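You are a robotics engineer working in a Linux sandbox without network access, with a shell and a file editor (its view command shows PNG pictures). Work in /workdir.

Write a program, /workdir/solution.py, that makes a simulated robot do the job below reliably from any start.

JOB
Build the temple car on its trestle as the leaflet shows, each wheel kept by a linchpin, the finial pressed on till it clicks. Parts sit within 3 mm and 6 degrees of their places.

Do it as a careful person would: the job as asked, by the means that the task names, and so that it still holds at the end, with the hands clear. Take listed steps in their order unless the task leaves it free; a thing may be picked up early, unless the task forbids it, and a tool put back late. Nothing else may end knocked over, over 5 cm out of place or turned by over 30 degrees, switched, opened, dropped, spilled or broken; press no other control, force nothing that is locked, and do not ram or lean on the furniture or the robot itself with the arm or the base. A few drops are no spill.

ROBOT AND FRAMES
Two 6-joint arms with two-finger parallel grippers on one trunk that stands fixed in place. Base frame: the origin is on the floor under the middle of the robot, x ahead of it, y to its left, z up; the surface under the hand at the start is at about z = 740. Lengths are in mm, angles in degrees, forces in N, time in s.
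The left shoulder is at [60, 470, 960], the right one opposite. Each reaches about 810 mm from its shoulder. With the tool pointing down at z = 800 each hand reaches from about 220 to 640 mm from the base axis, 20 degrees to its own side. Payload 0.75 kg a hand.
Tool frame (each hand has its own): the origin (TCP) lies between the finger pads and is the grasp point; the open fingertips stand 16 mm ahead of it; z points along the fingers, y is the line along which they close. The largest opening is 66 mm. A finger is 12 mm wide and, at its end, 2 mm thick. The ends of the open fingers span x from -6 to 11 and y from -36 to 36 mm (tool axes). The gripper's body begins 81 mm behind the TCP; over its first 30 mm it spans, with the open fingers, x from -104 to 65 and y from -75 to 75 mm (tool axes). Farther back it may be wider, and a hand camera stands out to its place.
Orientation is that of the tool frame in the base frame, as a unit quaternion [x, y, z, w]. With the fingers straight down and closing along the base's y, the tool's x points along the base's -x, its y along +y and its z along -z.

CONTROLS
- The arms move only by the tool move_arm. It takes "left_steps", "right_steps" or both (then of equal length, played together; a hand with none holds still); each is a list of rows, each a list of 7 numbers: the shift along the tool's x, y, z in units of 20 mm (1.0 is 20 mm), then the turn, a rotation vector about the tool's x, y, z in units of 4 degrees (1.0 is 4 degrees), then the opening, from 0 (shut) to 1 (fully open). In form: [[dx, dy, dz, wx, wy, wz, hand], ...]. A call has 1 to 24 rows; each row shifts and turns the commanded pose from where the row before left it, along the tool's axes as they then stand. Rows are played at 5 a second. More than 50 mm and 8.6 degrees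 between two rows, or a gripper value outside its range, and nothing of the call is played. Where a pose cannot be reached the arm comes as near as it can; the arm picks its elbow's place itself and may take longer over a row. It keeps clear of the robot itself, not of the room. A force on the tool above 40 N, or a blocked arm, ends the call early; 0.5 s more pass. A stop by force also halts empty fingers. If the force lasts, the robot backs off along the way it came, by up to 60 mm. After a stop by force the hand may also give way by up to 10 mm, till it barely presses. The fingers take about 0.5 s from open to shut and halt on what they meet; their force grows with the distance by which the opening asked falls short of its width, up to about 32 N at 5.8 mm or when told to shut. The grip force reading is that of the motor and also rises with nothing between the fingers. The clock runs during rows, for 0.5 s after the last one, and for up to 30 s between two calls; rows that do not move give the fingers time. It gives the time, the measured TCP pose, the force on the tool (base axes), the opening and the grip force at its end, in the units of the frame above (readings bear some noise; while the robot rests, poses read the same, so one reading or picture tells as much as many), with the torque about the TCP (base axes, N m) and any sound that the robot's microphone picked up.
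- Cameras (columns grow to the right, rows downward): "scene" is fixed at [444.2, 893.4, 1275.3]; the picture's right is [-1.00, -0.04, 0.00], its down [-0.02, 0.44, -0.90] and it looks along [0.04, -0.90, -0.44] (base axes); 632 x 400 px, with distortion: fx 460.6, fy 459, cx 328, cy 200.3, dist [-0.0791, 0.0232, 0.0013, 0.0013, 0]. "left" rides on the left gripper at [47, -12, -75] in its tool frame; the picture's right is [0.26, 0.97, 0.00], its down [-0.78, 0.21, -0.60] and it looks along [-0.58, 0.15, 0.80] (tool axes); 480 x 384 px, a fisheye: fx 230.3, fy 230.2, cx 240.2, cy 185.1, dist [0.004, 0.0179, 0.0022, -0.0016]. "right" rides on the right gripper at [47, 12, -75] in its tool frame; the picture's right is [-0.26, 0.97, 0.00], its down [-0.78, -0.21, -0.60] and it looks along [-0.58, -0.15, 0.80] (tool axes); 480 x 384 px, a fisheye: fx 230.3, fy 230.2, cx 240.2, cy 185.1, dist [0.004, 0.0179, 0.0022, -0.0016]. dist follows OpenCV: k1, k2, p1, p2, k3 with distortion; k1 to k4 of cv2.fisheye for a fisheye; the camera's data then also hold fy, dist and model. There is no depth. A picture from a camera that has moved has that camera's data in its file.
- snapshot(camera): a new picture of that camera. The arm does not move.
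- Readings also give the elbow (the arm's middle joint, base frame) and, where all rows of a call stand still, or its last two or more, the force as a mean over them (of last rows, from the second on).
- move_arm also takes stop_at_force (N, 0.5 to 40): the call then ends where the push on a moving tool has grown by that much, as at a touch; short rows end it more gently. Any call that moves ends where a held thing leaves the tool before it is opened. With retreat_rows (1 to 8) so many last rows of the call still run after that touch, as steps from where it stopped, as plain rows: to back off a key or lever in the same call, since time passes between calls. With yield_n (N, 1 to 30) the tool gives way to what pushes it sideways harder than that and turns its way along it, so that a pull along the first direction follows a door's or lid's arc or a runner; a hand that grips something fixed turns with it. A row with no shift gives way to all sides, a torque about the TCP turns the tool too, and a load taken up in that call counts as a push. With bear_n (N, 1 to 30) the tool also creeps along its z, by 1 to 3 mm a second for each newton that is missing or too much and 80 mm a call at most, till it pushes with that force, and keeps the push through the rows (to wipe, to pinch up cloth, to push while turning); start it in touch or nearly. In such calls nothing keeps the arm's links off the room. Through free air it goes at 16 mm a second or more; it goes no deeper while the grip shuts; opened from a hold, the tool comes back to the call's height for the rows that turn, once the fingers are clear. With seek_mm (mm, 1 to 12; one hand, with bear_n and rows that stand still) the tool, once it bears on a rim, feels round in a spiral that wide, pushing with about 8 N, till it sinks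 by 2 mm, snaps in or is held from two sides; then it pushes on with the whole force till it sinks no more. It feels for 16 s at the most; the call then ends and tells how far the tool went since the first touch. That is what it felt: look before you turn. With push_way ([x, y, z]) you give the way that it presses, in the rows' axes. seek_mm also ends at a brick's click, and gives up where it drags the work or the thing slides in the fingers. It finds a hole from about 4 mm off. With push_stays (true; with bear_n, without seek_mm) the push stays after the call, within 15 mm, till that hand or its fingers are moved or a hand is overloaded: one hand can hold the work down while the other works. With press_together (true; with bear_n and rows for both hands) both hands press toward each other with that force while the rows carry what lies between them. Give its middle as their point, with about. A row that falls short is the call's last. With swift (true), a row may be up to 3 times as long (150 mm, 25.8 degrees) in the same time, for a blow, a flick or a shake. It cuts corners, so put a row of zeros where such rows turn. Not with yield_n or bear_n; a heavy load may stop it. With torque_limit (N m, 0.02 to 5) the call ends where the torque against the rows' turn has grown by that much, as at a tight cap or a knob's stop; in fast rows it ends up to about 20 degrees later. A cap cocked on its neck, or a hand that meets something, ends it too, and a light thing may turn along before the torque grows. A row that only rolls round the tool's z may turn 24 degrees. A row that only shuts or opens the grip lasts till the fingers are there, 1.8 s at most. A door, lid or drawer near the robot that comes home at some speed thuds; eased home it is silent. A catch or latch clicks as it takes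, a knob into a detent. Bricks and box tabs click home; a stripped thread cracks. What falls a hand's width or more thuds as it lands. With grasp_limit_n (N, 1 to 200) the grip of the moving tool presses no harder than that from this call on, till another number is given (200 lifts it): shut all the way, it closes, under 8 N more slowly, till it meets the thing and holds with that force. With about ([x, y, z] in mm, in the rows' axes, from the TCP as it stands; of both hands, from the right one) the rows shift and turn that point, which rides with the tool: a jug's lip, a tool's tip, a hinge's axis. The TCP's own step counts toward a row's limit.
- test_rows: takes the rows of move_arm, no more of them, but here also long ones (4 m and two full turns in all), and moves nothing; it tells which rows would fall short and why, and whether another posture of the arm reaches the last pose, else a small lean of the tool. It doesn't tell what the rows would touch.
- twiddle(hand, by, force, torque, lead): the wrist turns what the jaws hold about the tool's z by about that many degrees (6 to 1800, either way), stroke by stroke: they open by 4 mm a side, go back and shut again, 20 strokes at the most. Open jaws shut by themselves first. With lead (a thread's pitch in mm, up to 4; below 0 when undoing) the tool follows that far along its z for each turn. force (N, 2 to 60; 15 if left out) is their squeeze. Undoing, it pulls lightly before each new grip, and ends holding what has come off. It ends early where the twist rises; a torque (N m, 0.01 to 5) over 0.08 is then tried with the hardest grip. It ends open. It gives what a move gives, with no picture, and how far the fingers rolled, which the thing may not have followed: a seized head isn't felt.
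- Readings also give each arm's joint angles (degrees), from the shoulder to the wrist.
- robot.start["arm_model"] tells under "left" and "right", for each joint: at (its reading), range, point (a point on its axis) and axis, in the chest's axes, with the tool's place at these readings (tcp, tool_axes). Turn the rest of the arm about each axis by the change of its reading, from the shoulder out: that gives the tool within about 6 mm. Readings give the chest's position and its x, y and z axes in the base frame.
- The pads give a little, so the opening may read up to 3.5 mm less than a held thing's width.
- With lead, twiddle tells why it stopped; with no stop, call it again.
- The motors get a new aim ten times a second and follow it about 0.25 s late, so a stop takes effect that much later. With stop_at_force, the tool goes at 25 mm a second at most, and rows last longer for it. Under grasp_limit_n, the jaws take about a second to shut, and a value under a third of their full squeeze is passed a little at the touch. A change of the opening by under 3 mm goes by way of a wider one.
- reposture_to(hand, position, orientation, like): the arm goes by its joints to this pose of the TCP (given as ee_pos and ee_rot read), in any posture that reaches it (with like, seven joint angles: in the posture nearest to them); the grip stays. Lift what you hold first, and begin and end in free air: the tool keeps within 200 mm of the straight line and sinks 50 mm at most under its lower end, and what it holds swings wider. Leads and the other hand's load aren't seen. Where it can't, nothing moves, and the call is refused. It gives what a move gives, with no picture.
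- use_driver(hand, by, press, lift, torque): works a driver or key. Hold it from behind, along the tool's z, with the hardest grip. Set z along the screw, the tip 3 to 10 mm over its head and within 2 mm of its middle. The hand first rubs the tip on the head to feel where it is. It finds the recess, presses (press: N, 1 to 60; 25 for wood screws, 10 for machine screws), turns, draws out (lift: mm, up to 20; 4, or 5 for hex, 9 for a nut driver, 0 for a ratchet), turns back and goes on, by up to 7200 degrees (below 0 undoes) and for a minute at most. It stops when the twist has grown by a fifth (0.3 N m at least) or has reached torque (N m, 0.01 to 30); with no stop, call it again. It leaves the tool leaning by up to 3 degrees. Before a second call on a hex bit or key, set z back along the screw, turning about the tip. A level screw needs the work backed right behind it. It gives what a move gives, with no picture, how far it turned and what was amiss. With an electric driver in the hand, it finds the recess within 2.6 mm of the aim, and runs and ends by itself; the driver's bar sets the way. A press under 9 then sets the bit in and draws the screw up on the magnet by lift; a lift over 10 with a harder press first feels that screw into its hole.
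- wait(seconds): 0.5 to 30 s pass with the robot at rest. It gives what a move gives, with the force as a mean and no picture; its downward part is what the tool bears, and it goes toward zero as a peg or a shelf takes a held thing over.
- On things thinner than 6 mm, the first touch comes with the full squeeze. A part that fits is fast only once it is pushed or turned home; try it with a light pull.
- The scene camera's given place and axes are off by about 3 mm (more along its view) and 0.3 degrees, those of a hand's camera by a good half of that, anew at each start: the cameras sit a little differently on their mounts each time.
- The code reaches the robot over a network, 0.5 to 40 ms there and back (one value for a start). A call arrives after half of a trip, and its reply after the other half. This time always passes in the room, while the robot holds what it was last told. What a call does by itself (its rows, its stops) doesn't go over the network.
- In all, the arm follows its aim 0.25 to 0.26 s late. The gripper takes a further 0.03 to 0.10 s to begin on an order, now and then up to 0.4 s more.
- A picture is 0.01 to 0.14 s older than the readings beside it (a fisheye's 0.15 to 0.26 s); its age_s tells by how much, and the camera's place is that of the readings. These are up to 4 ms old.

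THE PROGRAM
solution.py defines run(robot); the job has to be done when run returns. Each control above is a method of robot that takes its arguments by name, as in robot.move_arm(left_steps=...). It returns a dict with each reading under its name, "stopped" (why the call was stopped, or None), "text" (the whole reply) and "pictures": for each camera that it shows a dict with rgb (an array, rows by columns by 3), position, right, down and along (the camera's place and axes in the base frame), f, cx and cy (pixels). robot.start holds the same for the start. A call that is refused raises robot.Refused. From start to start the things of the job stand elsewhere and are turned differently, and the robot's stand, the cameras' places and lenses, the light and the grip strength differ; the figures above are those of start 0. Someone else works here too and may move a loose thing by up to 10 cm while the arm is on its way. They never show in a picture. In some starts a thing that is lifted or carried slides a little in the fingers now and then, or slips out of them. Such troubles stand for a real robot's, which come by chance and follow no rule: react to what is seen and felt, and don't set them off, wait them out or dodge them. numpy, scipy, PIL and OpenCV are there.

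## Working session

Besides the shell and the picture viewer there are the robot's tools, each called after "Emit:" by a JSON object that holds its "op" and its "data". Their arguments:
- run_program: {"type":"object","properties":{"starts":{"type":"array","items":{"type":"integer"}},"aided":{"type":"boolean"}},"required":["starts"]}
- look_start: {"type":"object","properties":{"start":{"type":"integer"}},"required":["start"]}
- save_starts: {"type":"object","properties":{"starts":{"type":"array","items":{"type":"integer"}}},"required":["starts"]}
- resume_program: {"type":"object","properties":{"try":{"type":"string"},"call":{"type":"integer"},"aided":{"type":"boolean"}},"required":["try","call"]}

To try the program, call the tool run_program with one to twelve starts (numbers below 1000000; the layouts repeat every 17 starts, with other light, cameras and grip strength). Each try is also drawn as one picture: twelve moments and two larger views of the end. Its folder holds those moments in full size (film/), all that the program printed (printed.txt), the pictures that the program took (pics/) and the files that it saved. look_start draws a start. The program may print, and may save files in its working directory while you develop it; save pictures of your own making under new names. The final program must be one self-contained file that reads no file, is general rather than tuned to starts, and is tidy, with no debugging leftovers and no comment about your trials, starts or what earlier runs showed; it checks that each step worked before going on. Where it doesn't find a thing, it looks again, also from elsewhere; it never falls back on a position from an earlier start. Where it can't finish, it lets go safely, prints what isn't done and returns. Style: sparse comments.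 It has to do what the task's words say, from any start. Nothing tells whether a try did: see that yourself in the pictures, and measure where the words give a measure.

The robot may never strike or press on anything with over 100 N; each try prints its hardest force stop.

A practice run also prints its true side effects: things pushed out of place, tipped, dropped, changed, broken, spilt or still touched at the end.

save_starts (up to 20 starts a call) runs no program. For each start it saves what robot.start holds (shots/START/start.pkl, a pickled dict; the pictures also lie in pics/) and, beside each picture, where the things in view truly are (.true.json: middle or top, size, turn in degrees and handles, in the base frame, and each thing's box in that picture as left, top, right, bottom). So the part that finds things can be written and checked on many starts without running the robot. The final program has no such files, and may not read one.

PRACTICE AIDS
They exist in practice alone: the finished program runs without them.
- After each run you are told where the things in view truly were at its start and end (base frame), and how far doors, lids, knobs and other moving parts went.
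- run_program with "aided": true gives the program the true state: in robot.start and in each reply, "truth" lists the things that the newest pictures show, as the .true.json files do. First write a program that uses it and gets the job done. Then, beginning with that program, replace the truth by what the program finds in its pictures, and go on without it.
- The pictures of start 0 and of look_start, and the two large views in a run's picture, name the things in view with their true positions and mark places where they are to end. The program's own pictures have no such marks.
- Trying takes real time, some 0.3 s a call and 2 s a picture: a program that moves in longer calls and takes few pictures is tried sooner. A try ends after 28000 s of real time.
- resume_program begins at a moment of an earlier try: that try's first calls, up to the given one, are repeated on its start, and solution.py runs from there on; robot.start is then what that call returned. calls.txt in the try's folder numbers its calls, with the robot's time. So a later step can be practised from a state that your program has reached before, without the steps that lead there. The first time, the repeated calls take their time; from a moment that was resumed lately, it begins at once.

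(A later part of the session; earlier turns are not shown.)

Emit:
{"op": "run_program", "data": {"starts": [17,18,19,21,22,24,25,26,27,28,29,30], "aided": true}}

```text
start 17: the program ran to its end; ended at 22 s after 18 calls; force stops 0; side effects: none; picture: runs/013_start17/film.png
truly, at the start (base frame, mm): red wheel middle [379.0, 114.0, 786.0], turned 145.0 degrees; black linchpin middle [479.0, 208.0, 779.0], turned -90.0 degrees; red wheel middle [389.0, 263.0, 786.0], turned -90.0 degrees; black linchpin middle [479.0, 253.0, 779.0], turned -90.0 degrees; red wheel middle [342.0, 9.0, 786.0], turned 158.0 degrees; black linchpin middle [479.0, -112.0, 779.0], turned -90.0 degrees; red wheel middle [294.0, -151.0, 768.0], turned 167.0 degrees; black linchpin middle [479.0, -157.0, 779.0], turned -90.0 degrees; green pillar middle [569.0, 203.0, 806.0], turned -90.0 degrees; green pillar middle [569.0, 258.0, 806.0], turned -90.0 degrees; green pillar middle [569.0, -107.0, 806.0], turned -90.0 degrees; green pillar middle [569.0, -162.0, 806.0], turned -90.0 degrees; lotus seat middle [427.0, 190.0, 782.0], turned 53.0 degrees; car roof middle [384.0, 381.0, 803.0], turned -75.0 degrees; orange dome middle [302.0, -247.0, 761.0], turned 121.0 degrees; blue dome middle [518.0, -296.0, 766.0], turned -27.0 degrees
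truly, at the end (base frame, mm): red wheel middle [379.0, 114.0, 786.0], turned 145.0 degrees; black linchpin middle [479.0, 208.0, 779.0], turned -90.0 degrees; red wheel middle [389.0, 263.0, 786.0], turned -90.0 degrees; black linchpin middle [479.0, 253.0, 779.0], turned -90.0 degrees; red wheel middle [342.0, 9.0, 786.0], turned 158.0 degrees; black linchpin middle [479.0, -112.0, 779.0], turned -90.0 degrees; red wheel middle [294.0, -151.0, 768.0], turned 167.0 degrees; black linchpin middle [479.0, -157.0, 779.0], turned -90.0 degrees; green pillar middle [569.0, 203.0, 806.0], turned -90.0 degrees; green pillar middle [569.0, 258.0, 806.0], turned -90.0 degrees; green pillar middle [569.0, -107.0, 806.0], turned -90.0 degrees; green pillar middle [569.0, -162.0, 806.0], turned -90.0 degrees; lotus seat middle [427.0, 190.0, 782.0], turned 53.0 degrees; car roof middle [384.0, 381.0, 803.0], turned -75.0 degrees; orange dome middle [302.0, -247.0, 761.0], turned 121.0 degrees; blue dome middle [518.0, -296.0, 766.0], turned -27.0 degrees

start 18: the program ran to its end; ended at 93 s after 82 calls; force stops 1, the hardest at 40 N; side effects: car body is still touched; picture: runs/013_start18/film.png
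truly, at the start (base frame, mm): red wheel middle [392.0, 126.0, 786.0], turned -83.0 degrees; black linchpin middle [479.0, 208.0, 779.0], turned -90.0 degrees; red wheel middle [404.0, 294.0, 786.0], turned -104.0 degrees; black linchpin middle [479.0, 253.0, 779.0], turned -90.0 degrees; red wheel middle [436.0, -108.0, 786.0], turned 171.0 degrees; black linchpin middle [479.0, -112.0, 779.0], turned -90.0 degrees; red wheel middle [331.0, -131.0, 786.0], turned -157.0 degrees; black linchpin middle [479.0, -157.0, 779.0], turned -90.0 degrees; green pillar middle [569.0, 203.0, 806.0], turned -90.0 degrees; green pillar middle [569.0, 258.0, 806.0], turned -90.0 degrees; green pillar middle [569.0, -107.0, 806.0], turned -90.0 degrees; green pillar middle [569.0, -162.0, 806.0], turned -90.0 degrees; lotus seat middle [659.0, 252.0, 757.0], turned -88.0 degrees; car roof middle [442.0, 402.0, 803.0], turned 104.0 degrees; orange dome middle [664.0, -241.0, 749.0], turned 97.0 degrees; blue dome middle [566.0, -326.0, 766.0], turned 146.0 degrees
truly, at the end (base frame, mm): red wheel middle [393.0, 125.0, 787.0], turned -83.0 degrees; black linchpin middle [480.0, 207.0, 779.0], turned -90.0 degrees; red wheel middle [405.0, 293.0, 787.0], turned -104.0 degrees; black linchpin middle [480.0, 252.0, 779.0], turned -90.0 degrees; red wheel middle [437.0, -109.0, 787.0], turned 171.0 degrees; black linchpin middle [480.0, -113.0, 779.0], turned -90.0 degrees; red wheel middle [332.0, -132.0, 787.0], turned -157.0 degrees; black linchpin middle [480.0, -158.0, 779.0], turned -90.0 degrees; green pillar middle [570.0, 202.0, 806.0], turned -90.0 degrees; green pillar middle [570.0, 257.0, 806.0], turned -90.0 degrees; green pillar middle [570.0, -109.0, 806.0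], turned -90.0 degrees; green pillar middle [570.0, -164.0, 806.0], turned -90.0 degrees; lotus seat middle [659.0, 252.0, 757.0], turned -86.0 degrees; car roof middle [443.0, 401.0, 803.0], turned 104.0 degrees; orange dome middle [664.0, -241.0, 749.0], turned 97.0 degrees; blue dome middle [567.0, -328.0, 766.0], turned 146.0 degrees

start 19: the program ran to its end; ended at 115 s after 97 calls; force stops 0; side effects: none; picture: runs/013_start19/film.png
truly, at the start (base frame, mm): red wheel middle [321.0, 248.0, 786.0], turned -173.0 degrees; black linchpin middle [479.0, 308.0, 779.0], turned -90.0 degrees; red wheel middle [361.0, 407.0, 786.0], turned 7.0 degrees; black linchpin middle [479.0, 353.0, 779.0], turned -90.0 degrees; red wheel middle [349.0, 42.0, 786.0], turned -17.0 degrees; black linchpin middle [479.0, -12.0, 779.0], turned -90.0 degrees; red wheel middle [357.0, -59.0, 787.0], turned 154.0 degrees; black linchpin middle [479.0, -57.0, 779.0], turned -90.0 degrees; green pillar middle [569.0, 303.0, 806.0], turned -90.0 degrees; green pillar middle [569.0, 358.0, 806.0], turned -90.0 degrees; green pillar middle [569.0, -7.0, 806.0], turned -90.0 degrees; green pillar middle [569.0, -62.0, 806.0], turned -90.0 degrees; lotus seat middle [356.0, 320.0, 782.0], turned 75.0 degrees; car roof middle [544.0, 473.0, 812.0], turned -90.0 degrees; orange dome middle [596.0, -246.0, 767.0], turned 144.0 degrees; blue dome middle [417.0, 31.0, 766.0], turned 60.0 degrees
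truly, at the end (base frame, mm): red wheel middle [321.0, 248.0, 786.0], turned -173.0 degrees; black linchpin middle [479.0, 308.0, 779.0], turned -90.0 degrees; red wheel middle [361.0, 407.0, 786.0], turned 7.0 degrees; black linchpin middle [479.0, 353.0, 779.0], turned -90.0 degrees; red wheel middle [349.0, 42.0, 786.0], turned -17.0 degrees; black linchpin middle [479.0, -12.0, 779.0], turned -90.0 degrees; red wheel middle [357.0, -59.0, 787.0], turned 154.0 degrees; black linchpin middle [479.0, -57.0, 779.0], turned -90.0 degrees; green pillar middle [569.0, 303.0, 806.0], turned -90.0 degrees; green pillar middle [569.0, 358.0, 806.0], turned -90.0 degrees; green pillar middle [569.0, -7.0, 806.0], turned -90.0 degrees; green pillar middle [569.0, -62.0, 806.0], turned -90.0 degrees; lotus seat middle [356.0, 320.0, 782.0], turned 75.0 degrees; car roof middle [544.0, 473.0, 812.0], turned -90.0 degrees; orange dome middle [596.0, -246.0, 767.0], turned 144.0 degrees; blue dome middle [417.0, 31.0, 766.0], turned 60.0 degrees

start 21: the program ran to its end; ended at 91 s after 81 calls; force stops 1, the hardest at 40 N; side effects: none; picture: runs/013_start21/film.png
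truly, at the start (base frame, mm): red wheel middle [406.0, 127.0, 786.0], turned 38.0 degrees; black linchpin middle [529.0, 208.0, 779.0], turned -90.0 degrees; red wheel middle [439.0, 263.0, 786.0], turned -90.0 degrees; black linchpin middle [529.0, 253.0, 779.0], turned -90.0 degrees; red wheel middle [380.0, -109.0, 786.0], turned 50.0 degrees; black linchpin middle [529.0, -112.0, 779.0], turned -90.0 degrees; red wheel middle [397.0, -188.0, 786.0], turned -2.0 degrees; black linchpin middle [529.0, -157.0, 779.0], turned -90.0 degrees; green pillar middle [619.0, 203.0, 806.0], turned -90.0 degrees; green pillar middle [619.0, 258.0, 806.0], turned -90.0 degrees; green pillar middle [619.0, -107.0, 806.0], turned -90.0 degrees; green pillar middle [619.0, -162.0, 806.0], turned -90.0 degrees; lotus seat middle [343.0, 285.0, 764.0], turned -157.0 degrees; car roof middle [463.0, 358.0, 803.0], turned -80.0 degrees; orange dome middle [369.0, -265.0, 767.0], turned 178.0 degrees; blue dome middle [472.0, -51.0, 766.0], turned -61.0 degrees
truly, at the end (base frame, mm): red wheel middle [408.0, 125.0, 787.0], turned 38.0 degrees; black linchpin middle [531.0, 205.0, 779.0], turned -90.0 degrees; red wheel middle [441.0, 261.0, 787.0], turned -90.0 degrees; black linchpin middle [532.0, 250.0, 779.0], turned -90.0 degrees; red wheel middle [382.0, -111.0, 787.0], turned 49.0 degrees; black linchpin middle [531.0, -114.0, 779.0], turned -90.0 degrees; red wheel middle [399.0, -190.0, 787.0], turned -2.0 degrees; black linchpin middle [531.0, -159.0, 779.0], turned -90.0 degrees; green pillar middle [621.0, 200.0, 806.0], turned -90.0 degrees; green pillar middle [621.0, 255.0, 806.0], turned -90.0 degrees; green pillar middle [621.0, -110.0, 806.0], turned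 -90.0 degrees; green pillar middle [621.0, -165.0, 806.0], turned -90.0 degrees; lotus seat middle [343.0, 285.0, 764.0], turned -157.0 degrees; car roof middle [466.0, 355.0, 803.0], turned -80.0 degrees; orange dome middle [371.0, -267.0, 767.0], turned 178.0 degrees; blue dome middle [474.0, -53.0, 766.0], turned -61.0 degrees

start 22: the program ran to its end; ended at 100 s after 92 calls; force stops 0; side effects: none; picture: runs/013_start22/film.png
truly, at the start (base frame, mm): red wheel middle [408.0, 8.0, 786.0], turned -4.0 degrees; black linchpin middle [479.0, 108.0, 779.0], turned -90.0 degrees; red wheel middle [333.0, 134.0, 786.0], turned 86.0 degrees; black linchpin middle [479.0, 153.0, 779.0], turned -90.0 degrees; red wheel middle [319.0, -240.0, 786.0], turned 111.0 degrees; black linchpin middle [479.0, -212.0, 779.0], turned -90.0 degrees; red wheel middle [293.0, -312.0, 768.0], turned 21.0 degrees; black linchpin middle [479.0, -257.0, 779.0], turned -90.0 degrees; green pillar middle [569.0, 103.0, 806.0], turned -90.0 degrees; green pillar middle [569.0, 158.0, 806.0], turned -90.0 degrees; green pillar middle [569.0, -207.0, 806.0], turned -90.0 degrees; green pillar middle [569.0, -262.0, 806.0], turned -90.0 degrees; lotus seat middle [337.0, 258.0, 782.0], turned 140.0 degrees; car roof middle [544.0, 273.0, 812.0], turned -90.0 degrees; orange dome middle [529.0, -418.0, 767.0], turned -68.0 degrees; blue dome middle [296.0, -138.0, 758.0], turned 49.0 degrees
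truly, at the end (base frame, mm): red wheel middle [409.0, 7.0, 787.0], turned -4.0 degrees; black linchpin middle [480.0, 107.0, 779.0], turned -90.0 degrees; red wheel middle [334.0, 133.0, 787.0], turned 86.0 degrees; black linchpin middle [480.0, 152.0, 779.0], turned -90.0 degrees; red wheel middle [320.0, -241.0, 787.0], turned 111.0 degrees; black linchpin middle [480.0, -213.0, 779.0], turned -90.0 degrees; red wheel middle [293.0, -312.0, 768.0], turned 21.0 degrees; black linchpin middle [480.0, -258.0, 779.0], turned -90.0 degrees; green pillar middle [570.0, 102.0, 806.0], turned -90.0 degrees; green pillar middle [570.0, 157.0, 806.0], turned -90.0 degrees; green pillar middle [570.0, -208.0, 806.0], turned -90.0 degrees; green pillar middle [570.0, -263.0, 806.0], turned -90.0 degrees; lotus seat middle [338.0, 257.0, 782.0], turned 140.0 degrees; car roof middle [545.0, 272.0, 812.0], turned -90.0 degrees; orange dome middle [530.0, -419.0, 767.0], turned -68.0 degrees; blue dome middle [296.0, -138.0, 757.0], turned 48.0 degrees

start 24: the program ran to its end; ended at 115 s after 97 calls; force stops 0; side effects: none; picture: runs/013_start24/film.png
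truly, at the start (base frame, mm): red wheel middle [350.0, 156.0, 786.0], turned -81.0 degrees; black linchpin middle [479.0, 258.0, 779.0], turned -90.0 degrees; red wheel middle [331.0, 299.0, 786.0], turned 111.0 degrees; black linchpin middle [479.0, 303.0, 779.0], turned -90.0 degrees; red wheel middle [321.0, 11.0, 786.0], turned 76.0 degrees; black linchpin middle [479.0, -62.0, 779.0], turned -90.0 degrees; red wheel middle [426.0, -89.0, 786.0], turned -28.0 degrees; black linchpin middle [479.0, -107.0, 779.0], turned -90.0 degrees; green pillar middle [569.0, 253.0, 806.0], turned -90.0 degrees; green pillar middle [569.0, 308.0, 806.0], turned -90.0 degrees; green pillar middle [569.0, -57.0, 806.0], turned -90.0 degrees; green pillar middle [569.0, -112.0, 806.0], turned -90.0 degrees; lotus seat middle [358.0, 108.0, 782.0], turned 91.0 degrees; car roof middle [544.0, 423.0, 812.0], turned -90.0 degrees; orange dome middle [517.0, 7.0, 767.0], turned 145.0 degrees; blue dome middle [305.0, -119.0, 761.0], turned 27.0 degrees
truly, at the end (base frame, mm): red wheel middle [350.0, 156.0, 786.0], turned -81.0 degrees; black linchpin middle [479.0, 258.0, 779.0], turned -90.0 degrees; red wheel middle [331.0, 299.0, 786.0], turned 111.0 degrees; black linchpin middle [479.0, 303.0, 779.0], turned -90.0 degrees; red wheel middle [321.0, 11.0, 786.0], turned 76.0 degrees; black linchpin middle [479.0, -62.0, 779.0], turned -90.0 degrees; red wheel middle [426.0, -89.0, 786.0], turned -28.0 degrees; black linchpin middle [479.0, -107.0, 779.0], turned -90.0 degrees; green pillar middle [569.0, 253.0, 806.0], turned -90.0 degrees; green pillar middle [569.0, 308.0, 806.0], turned -90.0 degrees; green pillar middle [569.0, -57.0, 806.0], turned -90.0 degrees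; green pillar middle [569.0, -112.0, 806.0], turned -90.0 degrees; lotus seat middle [358.0, 108.0, 782.0], turned 91.0 degrees; car roof middle [544.0, 423.0, 812.0], turned -90.0 degrees; orange dome middle [517.0, 7.0, 767.0], turned 145.0 degrees; blue dome middle [305.0, -119.0, 761.0], turned 26.0 degrees

start 25: the program ran to its end; ended at 112 s after 91 calls; force stops 0; side effects: none; picture: runs/013_start25/film.png
truly, at the start (base frame, mm): red wheel middle [377.0, 138.0, 786.0], turned 72.0 degrees; black linchpin middle [529.0, 158.0, 779.0], turned -90.0 degrees; red wheel middle [405.0, 316.0, 786.0], turned -60.0 degrees; black linchpin middle [529.0, 203.0, 779.0], turned -90.0 degrees; red wheel middle [435.0, -65.0, 786.0], turned 107.0 degrees; black linchpin middle [529.0, -162.0, 779.0], turned -90.0 degrees; red wheel middle [366.0, -219.0, 786.0], turned -29.0 degrees; black linchpin middle [529.0, -207.0, 779.0], turned -90.0 degrees; green pillar middle [619.0, 153.0, 806.0], turned -90.0 degrees; green pillar middle [619.0, 208.0, 806.0], turned -90.0 degrees; green pillar middle [619.0, -157.0, 806.0], turned -90.0 degrees; green pillar middle [619.0, -212.0, 806.0], turned -90.0 degrees; lotus seat middle [396.0, 52.0, 782.0], turned 130.0 degrees; car roof middle [594.0, 323.0, 812.0], turned -90.0 degrees; orange dome middle [569.0, -368.0, 767.0], turned -126.0 degrees; blue dome middle [666.0, -101.0, 766.0], turned 22.0 degrees
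truly, at the end (base frame, mm): red wheel middle [377.0, 138.0, 786.0], turned 72.0 degrees; black linchpin middle [529.0, 158.0, 779.0], turned -90.0 degrees; red wheel middle [405.0, 316.0, 786.0], turned -60.0 degrees; black linchpin middle [529.0, 203.0, 779.0], turned -90.0 degrees; red wheel middle [435.0, -65.0, 786.0], turned 107.0 degrees; black linchpin middle [529.0, -162.0, 779.0], turned -90.0 degrees; red wheel middle [366.0, -219.0, 786.0], turned -29.0 degrees; black linchpin middle [529.0, -207.0, 779.0], turned -90.0 degrees; green pillar middle [619.0, 153.0, 806.0], turned -90.0 degrees; green pillar middle [619.0, 208.0, 806.0], turned -90.0 degrees; green pillar middle [619.0, -157.0, 806.0], turned -90.0 degrees; green pillar middle [619.0, -212.0, 806.0], turned -90.0 degrees; lotus seat middle [396.0, 52.0, 782.0], turned 130.0 degrees; car roof middle [594.0, 323.0, 812.0], turned -90.0 degrees; orange dome middle [569.0, -368.0, 767.0], turned -126.0 degrees; blue dome middle [666.0, -101.0, 766.0], turned 22.0 degrees

start 26: the program ran to its end; ended at 20 s after 16 calls; force stops 0; side effects: none; picture: runs/013_start26/film.png
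truly, at the start (base frame, mm): red wheel middle [375.0, 36.0, 786.0], turned 85.0 degrees; black linchpin middle [479.0, 108.0, 779.0], turned -90.0 degrees; red wheel middle [362.0, 184.0, 786.0], turned 104.0 degrees; black linchpin middle [479.0, 153.0, 779.0], turned -90.0 degrees; red wheel middle [358.0, -195.0, 786.0], turned -27.0 degrees; black linchpin middle [479.0, -212.0, 779.0], turned -90.0 degrees; red wheel middle [331.0, -308.0, 786.0], turned 35.0 degrees; black linchpin middle [479.0, -257.0, 779.0], turned -90.0 degrees; green pillar middle [569.0, 103.0, 806.0], turned -90.0 degrees; green pillar middle [569.0, 158.0, 806.0], turned -90.0 degrees; green pillar middle [569.0, -207.0, 806.0], turned -90.0 degrees; green pillar middle [569.0, -262.0, 806.0], turned -90.0 degrees; lotus seat middle [383.0, 298.0, 782.0], turned 136.0 degrees; car roof middle [544.0, 273.0, 812.0], turned -90.0 degrees; orange dome middle [466.0, -414.0, 767.0], turned 151.0 degrees; blue dome middle [296.0, -149.0, 757.0], turned -63.0 degrees
truly, at the end (base frame, mm): red wheel middle [375.0, 36.0, 786.0], turned 85.0 degrees; black linchpin middle [479.0, 108.0, 779.0], turned -90.0 degrees; red wheel middle [362.0, 184.0, 786.0], turned 104.0 degrees; black linchpin middle [479.0, 153.0, 779.0], turned -90.0 degrees; red wheel middle [358.0, -195.0, 786.0], turned -27.0 degrees; black linchpin middle [479.0, -212.0, 779.0], turned -90.0 degrees; red wheel middle [331.0, -308.0, 786.0], turned 35.0 degrees; black linchpin middle [479.0, -257.0, 779.0], turned -90.0 degrees; green pillar middle [569.0, 103.0, 806.0], turned -90.0 degrees; green pillar middle [569.0, 158.0, 806.0], turned -90.0 degrees; green pillar middle [569.0, -207.0, 806.0], turned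 -90.0 degrees; green pillar middle [569.0, -262.0, 806.0], turned -90.0 degrees; lotus seat middle [383.0, 298.0, 782.0], turned 136.0 degrees; car roof middle [544.0, 273.0, 812.0], turned -90.0 degrees; orange dome middle [466.0, -414.0, 767.0], turned 151.0 degrees; blue dome middle [296.0, -149.0, 757.0], turned -63.0 degrees

start 27: the program ran to its end; ended at 95 s after 82 calls; force stops 1, the hardest at 40 N; side effects: none; picture: runs/013_start27/film.png
truly, at the start (base frame, mm): red wheel middle [331.0, 149.0, 786.0], turned -69.0 degrees; black linchpin middle [479.0, 208.0, 779.0], turned -90.0 degrees; red wheel middle [412.0, 301.0, 786.0], turned 100.0 degrees; black linchpin middle [479.0, 253.0, 779.0], turned -90.0 degrees; red wheel middle [371.0, -12.0, 786.0], turned -62.0 degrees; black linchpin middle [479.0, -112.0, 779.0], turned -90.0 degrees; red wheel middle [389.0, -135.0, 786.0], turned 121.0 degrees; black linchpin middle [479.0, -157.0, 779.0], turned -90.0 degrees; green pillar middle [569.0, 203.0, 806.0], turned -90.0 degrees; green pillar middle [569.0, 258.0, 806.0], turned -90.0 degrees; green pillar middle [569.0, -107.0, 806.0], turned -90.0 degrees; green pillar middle [569.0, -162.0, 806.0], turned -90.0 degrees; lotus seat middle [629.0, 245.0, 782.0], turned 136.0 degrees; car roof middle [544.0, 373.0, 812.0], turned -90.0 degrees; orange dome middle [643.0, -334.0, 763.0], turned -129.0 degrees; blue dome middle [643.0, -192.0, 761.0], turned 47.0 degrees
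truly, at the end (base frame, mm): red wheel middle [333.0, 147.0, 787.0], turned -69.0 degrees; black linchpin middle [481.0, 206.0, 779.0], turned -90.0 degrees; red wheel middle [414.0, 299.0, 787.0], turned 100.0 degrees; black linchpin middle [481.0, 251.0, 779.0], turned -90.0 degrees; red wheel middle [373.0, -14.0, 786.0], turned -62.0 degrees; black linchpin middle [481.0, -114.0, 779.0], turned -90.0 degrees; red wheel middle [390.0, -137.0, 786.0], turned 121.0 degrees; black linchpin middle [481.0, -159.0, 779.0], turned -90.0 degrees; green pillar middle [571.0, 201.0, 806.0], turned -90.0 degrees; green pillar middle [571.0, 256.0, 806.0], turned -90.0 degrees; green pillar middle [571.0, -110.0, 806.0], turned -90.0 degrees; green pillar middle [571.0, -165.0, 806.0], turned -90.0 degrees; lotus seat middle [631.0, 242.0, 782.0], turned 136.0 degrees; car roof middle [546.0, 371.0, 812.0], turned -90.0 degrees; orange dome middle [645.0, -337.0, 762.0], turned -126.0 degrees; blue dome middle [645.0, -194.0, 761.0], turned 51.0 degrees

start 28: the program ran to its end; ended at 91 s after 82 calls; force stops 1, the hardest at 40 N; side effects: none; picture: runs/013_start28/film.png
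truly, at the start (base frame, mm): red wheel middle [368.0, 113.0, 786.0], turned -106.0 degrees; black linchpin middle [479.0, 208.0, 779.0], turned -90.0 degrees; red wheel middle [319.0, 228.0, 786.0], turned -160.0 degrees; black linchpin middle [479.0, 253.0, 779.0], turned -90.0 degrees; red wheel middle [389.0, -102.0, 786.0], turned -90.0 degrees; black linchpin middle [479.0, -112.0, 779.0], turned -90.0 degrees; red wheel middle [419.0, -135.0, 786.0], turned 92.0 degrees; black linchpin middle [479.0, -157.0, 779.0], turned -90.0 degrees; green pillar middle [569.0, 203.0, 806.0], turned -90.0 degrees; green pillar middle [569.0, 258.0, 806.0], turned -90.0 degrees; green pillar middle [569.0, -107.0, 806.0], turned -90.0 degrees; green pillar middle [569.0, -162.0, 806.0], turned -90.0 degrees; lotus seat middle [658.0, 211.0, 757.0], turned -90.0 degrees; car roof middle [372.0, 396.0, 803.0], turned -118.0 degrees; orange dome middle [304.0, -180.0, 762.0], turned 121.0 degrees; blue dome middle [663.0, -285.0, 748.0], turned -137.0 degrees
truly, at the end (base frame, mm): red wheel middle [369.0, 112.0, 787.0], turned -106.0 degrees; black linchpin middle [480.0, 206.0, 779.0], turned -90.0 degrees; red wheel middle [320.0, 227.0, 787.0], turned -160.0 degrees; red wheel middle [390.0, -103.0, 787.0], turned -90.0 degrees; black linchpin middle [480.0, -114.0, 779.0], turned -90.0 degrees; red wheel middle [420.0, -136.0, 787.0], turned 92.0 degrees; black linchpin middle [480.0, -159.0, 779.0], turned -90.0 degrees; green pillar middle [570.0, 201.0, 806.0], turned -90.0 degrees; green pillar middle [570.0, 256.0, 806.0], turned -90.0 degrees; green pillar middle [570.0, -109.0, 806.0], turned -90.0 degrees; green pillar middle [570.0, -164.0, 806.0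], turned -90.0 degrees; lotus seat middle [660.0, 210.0, 757.0], turned -90.0 degrees; car roof middle [373.0, 395.0, 803.0], turned -118.0 degrees; orange dome middle [304.0, -181.0, 761.0], turned 120.0 degrees; blue dome middle [663.0, -285.0, 748.0], turned -137.0 degrees; white dome middle [389.0, -30.0, 769.0], turned -15.0 degrees

start 29: the program ran to its end; ended at 99 s after 86 calls; force stops 1, the hardest at 40 N; side effects: none; picture: runs/013_start29/film.png
truly, at the start (base frame, mm): red wheel middle [400.0, 79.0, 786.0], turned -3.0 degrees; black linchpin middle [479.0, 208.0, 779.0], turned -90.0 degrees; red wheel middle [324.0, 237.0, 786.0], turned 2.0 degrees; black linchpin middle [479.0, 253.0, 779.0], turned -90.0 degrees; red wheel middle [356.0, -36.0, 786.0], turned 166.0 degrees; black linchpin middle [479.0, -112.0, 779.0], turned -90.0 degrees; red wheel middle [356.0, -157.0, 786.0], turned 1.0 degrees; black linchpin middle [479.0, -157.0, 779.0], turned -90.0 degrees; green pillar middle [569.0, 203.0, 806.0], turned -90.0 degrees; green pillar middle [569.0, 258.0, 806.0], turned -90.0 degrees; green pillar middle [569.0, -107.0, 806.0], turned -90.0 degrees; green pillar middle [569.0, -162.0, 806.0], turned -90.0 degrees; lotus seat middle [459.0, 428.0, 782.0], turned -97.0 degrees; car roof middle [356.0, 359.0, 803.0], turned -93.0 degrees; orange dome middle [505.0, -230.0, 767.0], turned 89.0 degrees; blue dome middle [452.0, -391.0, 760.0], turned -64.0 degrees
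truly, at the end (base frame, mm): red wheel middle [401.0, 78.0, 787.0], turned -3.0 degrees; black linchpin middle [480.0, 207.0, 779.0], turned -90.0 degrees; red wheel middle [325.0, 236.0, 787.0], turned 2.0 degrees; black linchpin middle [480.0, 252.0, 779.0], turned -90.0 degrees; red wheel middle [357.0, -37.0, 787.0], turned 166.0 degrees; black linchpin middle [480.0, -113.0, 779.0], turned -90.0 degrees; red wheel middle [357.0, -158.0, 787.0], turned 1.0 degrees; black linchpin middle [480.0, -158.0, 779.0], turned -90.0 degrees; green pillar middle [570.0, 202.0, 806.0], turned -90.0 degrees; green pillar middle [570.0, 257.0, 806.0], turned -90.0 degrees; green pillar middle [570.0, -109.0, 806.0], turned -90.0 degrees; green pillar middle [570.0, -164.0, 806.0], turned -90.0 degrees; lotus seat middle [460.0, 427.0, 782.0], turned -98.0 degrees; car roof middle [357.0, 358.0, 803.0], turned -93.0 degrees; orange dome middle [506.0, -231.0, 767.0], turned 89.0 degrees; blue dome middle [453.0, -393.0, 760.0], turned -65.0 degrees

start 30: the program ran to its end; ended at 94 s after 83 calls; force stops 1, the hardest at 40 N; side effects: none; picture: runs/013_start30/film.png
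truly, at the start (base frame, mm): red wheel middle [356.0, 141.0, 786.0], turned 167.0 degrees; black linchpin middle [479.0, 208.0, 779.0], turned -90.0 degrees; red wheel middle [332.0, 274.0, 786.0], turned 180.0 degrees; black linchpin middle [479.0, 253.0, 779.0], turned -90.0 degrees; red wheel middle [343.0, 9.0, 786.0], turned -109.0 degrees; black linchpin middle [479.0, -112.0, 779.0], turned -90.0 degrees; red wheel middle [389.0, -167.0, 786.0], turned -90.0 degrees; black linchpin middle [479.0, -157.0, 779.0], turned -90.0 degrees; green pillar middle [569.0, 203.0, 806.0], turned -90.0 degrees; green pillar middle [569.0, 258.0, 806.0], turned -90.0 degrees; green pillar middle [569.0, -107.0, 806.0], turned -90.0 degrees; green pillar middle [569.0, -162.0, 806.0], turned -90.0 degrees; lotus seat middle [391.0, 418.0, 782.0], turned -165.0 degrees; car roof middle [544.0, 373.0, 812.0], turned -90.0 degrees; orange dome middle [563.0, -48.0, 767.0], turned -93.0 degrees; blue dome middle [545.0, -354.0, 766.0], turned 174.0 degrees
truly, at the end (base frame, mm): red wheel middle [359.0, 139.0, 787.0], turned 167.0 degrees; black linchpin middle [482.0, 205.0, 779.0], turned -90.0 degrees; red wheel middle [334.0, 272.0, 787.0], turned 180.0 degrees; black linchpin middle [482.0, 250.0, 779.0], turned -90.0 degrees; red wheel middle [345.0, 7.0, 787.0], turned -109.0 degrees; black linchpin middle [481.0, -115.0, 779.0], turned -90.0 degrees; red wheel middle [391.0, -170.0, 787.0], turned -90.0 degrees; black linchpin middle [481.0, -160.0, 779.0], turned -90.0 degrees; green pillar middle [572.0, 200.0, 806.0], turned -90.0 degrees; green pillar middle [572.0, 255.0, 806.0], turned -90.0 degrees; green pillar middle [571.0, -110.0, 806.0], turned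 -90.0 degrees; green pillar middle [571.0, -165.0, 806.0], turned -90.0 degrees; lotus seat middle [394.0, 415.0, 782.0], turned -166.0 degrees; car roof middle [547.0, 370.0, 812.0], turned -90.0 degrees; orange dome middle [565.0, -51.0, 767.0], turned -94.0 degrees; blue dome middle [547.0, -357.0, 766.0], turned 174.0 degrees
```

```bash
cd /workdir; sed 's/ *$//' runs/013_start17/printed.txt; for f in runs/013*; do echo $f $(grep -E '^(left|right)' $f/printed.txt | cut -d' ' -f2 | tr '\n' ' '); grep -E 'Error|Trouble|no free' $f/printed.txt; done
```

```text
left None 0 [0. 0. 0. 0. 0. 0.] [0. 0. 0.] [ 46.2 -12.7 -72.8] [-73.6 108.8 279.5] [-36.7  17.7  74.9 -18.9  64.6 -28.4] 2.1
left 0.71 1 [ 0.4 -0.6 -0.2 -1.6 -0.2 -0.3] [-10.8  12.5  -0.7] [ 46.2 -12.7 -72.6] [-40.  148.4 310.9] [-24.1  16.   72.  -22.2  78.3 -49.3] 3.6
right None 0 [0. 0. 0. 0. 0. 0.] [0. 0. 0.] [ 44.3  11.9 -74.5] [ -75.7 -108.9  279.7] [44.5 24.8 63.8 15.1 66.6 37.7] 2.2
right None 0 [0. 0. 0. 0. 0. 0.] [0. 0. 0.] [ 44.3  12.  -74.4] [-58.2 -23.3 265.2] [46.4 36.  53.6 27.4 55.5 78.2] 2.3
right None 0 [0. 0. 0. 0. 0. 0.] [0. 0. 0.] [ 44.3  12.  -74.4] [ -67.9 -185.1  301.3] [38.3 15.6 72.9 13.5 69.2 78. ] 1.7
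right None 0 [0. 0. 0. 0. 0. 0.] [0. 0. 0.] [ 44.3  12.  -74.4] [ -85.1 -118.   274.8] [43.6 17.3 79.2 21.1 52.1 60.6] 1.9
right None 0 [0. 0. 0. 0. 0. 0.] [0. 0. 0.] [ 44.3  12.  -74.4] [-114.9   70.4  236.2] [60.3 41.2 52.4  7.1 37.8 79.6] 3.0
right None 0 [0. 0. 0. 0. 0. 0.] [0. 0. 0.] [ 44.3  12.  -74.4] [ -68.4 -287.8  300.4] [26.3  4.4 88.4 18.3 68.2 64.4] 3.6
Traceback (most recent call last):
  File "solution.py", line 1015, in run
    try: main(Recorder(robot))
         ~~~~^^^^^^^^^^^^^^^^^
  File "solution.py", line 986, in main
    w.find_board(); w.survey()
    ~~~~~~~~~~~~^^
  File "solution.py", line 967, in find_board
    raise Trouble('the chassis is not to be seen')
<run_path>.Trouble: the chassis is not to be seen


runs/013_start17 None 0.71 None None None None None None
    raise Trouble('the chassis is not to be seen')
<run_path>.Trouble: the chassis is not to be seen
runs/013_start18 None 0.74 0.7 0.75 0.81 0.84 0.66 0.76 0.7 0.74 0.9 0.81 0.74 0.89 0.87
    raise Trouble(f'the {self.name} arm stopped: {self.reply["stopped"] or "out of reach"}')
<run_path>.Trouble: the left arm stopped: stopped in row 3 (left hand): the force on the tool passed its limit at 40 N (the readings are from after the stop); the commanded pose is now the measured one
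runs/013_start19 None None None None 0.64 0.64 0.62 0.66 0.68 0.51 0.66 0.73 0.77 0.77 0.76 0.75 0.68 0.66 0.75
runs/013_start21 0.82 0.66 0.79 0.8 0.82 0.85 0.8 0.71 0.75 0.78 0.69 0.7 0.87 0.88
    raise Trouble(f'the {self.name} arm stopped: {self.reply["stopped"] or "out of reach"}')
<run_path>.Trouble: the left arm stopped: stopped in row 2 (left hand): the force on the tool passed its limit at 40 N (the readings are from after the stop); the commanded pose is now the measured one
runs/013_start22 0.74 None None 0.71 0.76 0.8 0.62 0.72 0.71 0.76 0.82 0.91 0.84 0.74 0.66 0.63 0.82
runs/013_start24 None None None None 0.73 0.73 0.71 0.72 0.71 0.65 0.75 0.75 0.76 0.8 0.82 0.74 0.88 0.86 0.66
runs/013_start25 0.69 0.61 0.65 0.7 0.67 0.55 0.63 0.65 0.72 0.79 0.64 0.68 0.59 0.54 0.7
runs/013_start26 0.66 None None None None None None
    raise Trouble('the chassis is not to be seen')
<run_path>.Trouble: the chassis is not to be seen
runs/013_start27 0.74 0.71 0.73 0.79 0.63 0.63 0.79 0.8 0.78 0.85 0.87 0.74 0.89 0.87
    raise Trouble(f'the {self.name} arm stopped: {self.reply["stopped"] or "out of reach"}')
<run_path>.Trouble: the left arm stopped: stopped in row 3 (left hand): the force on the tool passed its limit at 40 N (the readings are from after the stop); the commanded pose is now the measured one
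runs/013_start28 None 0.69 0.69 0.69 0.8 0.83 0.79 0.72 0.73 0.68 0.75 0.71 0.67 0.88 0.86
    raise Trouble(f'the {self.name} arm stopped: {self.reply["stopped"] or "out of reach"}')
<run_path>.Trouble: the left arm stopped: stopped in row 3 (left hand): the force on the tool passed its limit at 40 N (the readings are from after the stop); the commanded pose is now the measured one
runs/013_start29 None 0.74 None None 0.78 0.78 0.84 0.81 0.65 0.77 0.84 0.81 0.84 0.83 0.82 0.88 0.85
    raise Trouble(f'the {self.name} arm stopped: {self.reply["stopped"] or "out of reach"}')
<run_path>.Trouble: the left arm stopped: stopped in row 3 (left hand): the force on the tool passed its limit at 40 N (the readings are from after the stop); the commanded pose is now the measured one
runs/013_start30 None 0.77 0.65 0.76 0.81 0.66 0.72 0.75 0.72 0.77 0.79 0.8 0.79 0.91 0.89
    raise Trouble(f'the {self.name} arm stopped: {self.reply["stopped"] or "out of reach"}')
<run_path>.Trouble: the left arm stopped: stopped in row 3 (left hand): the force on the tool passed its limit at 40 N (the readings are from after the stop); the commanded pose is now the measured one
```

```bash
cd /workdir && ls && ls runs | tail -30 && wc -l src/* dev/*
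```

```text
__pycache__
build.sh
dev
pics
runs
shots
solution.py
src
start0
tmp
tools.py
002_start1
003_start0
004_start0
005_start0
006_start0
007_start1
007_start2
007_start3
008_start0
009_start0
010_start0
011_start0
012_start0
012_start3
012_start8
013_start17
013_start18
013_start19
013_start21
013_start22
013_start24
013_start25
013_start26
013_start27
013_start28
013_start29
013_start30
   94 src/a_base.py
  176 src/b_shapes.py
   72 src/c_models.py
  210 src/d_vision.py
  222 src/e_arm.py
  115 src/f_motion.py
   90 src/g_sight.py
    0 dev/P1.json
   45 dev/bundle.py
   37 dev/env.py
   20 dev/exp1.py
   20 dev/exp2.py
   23 dev/exp3.py
   11 dev/exp4.py
   13 dev/exp5.py
   25 dev/exp6.py
   18 dev/exp7.py
   23 dev/exp8.py
   17 dev/fake.py
   55 dev/geo.py
   58 dev/kin0.py
   15 dev/rec.py
 1359 total
```

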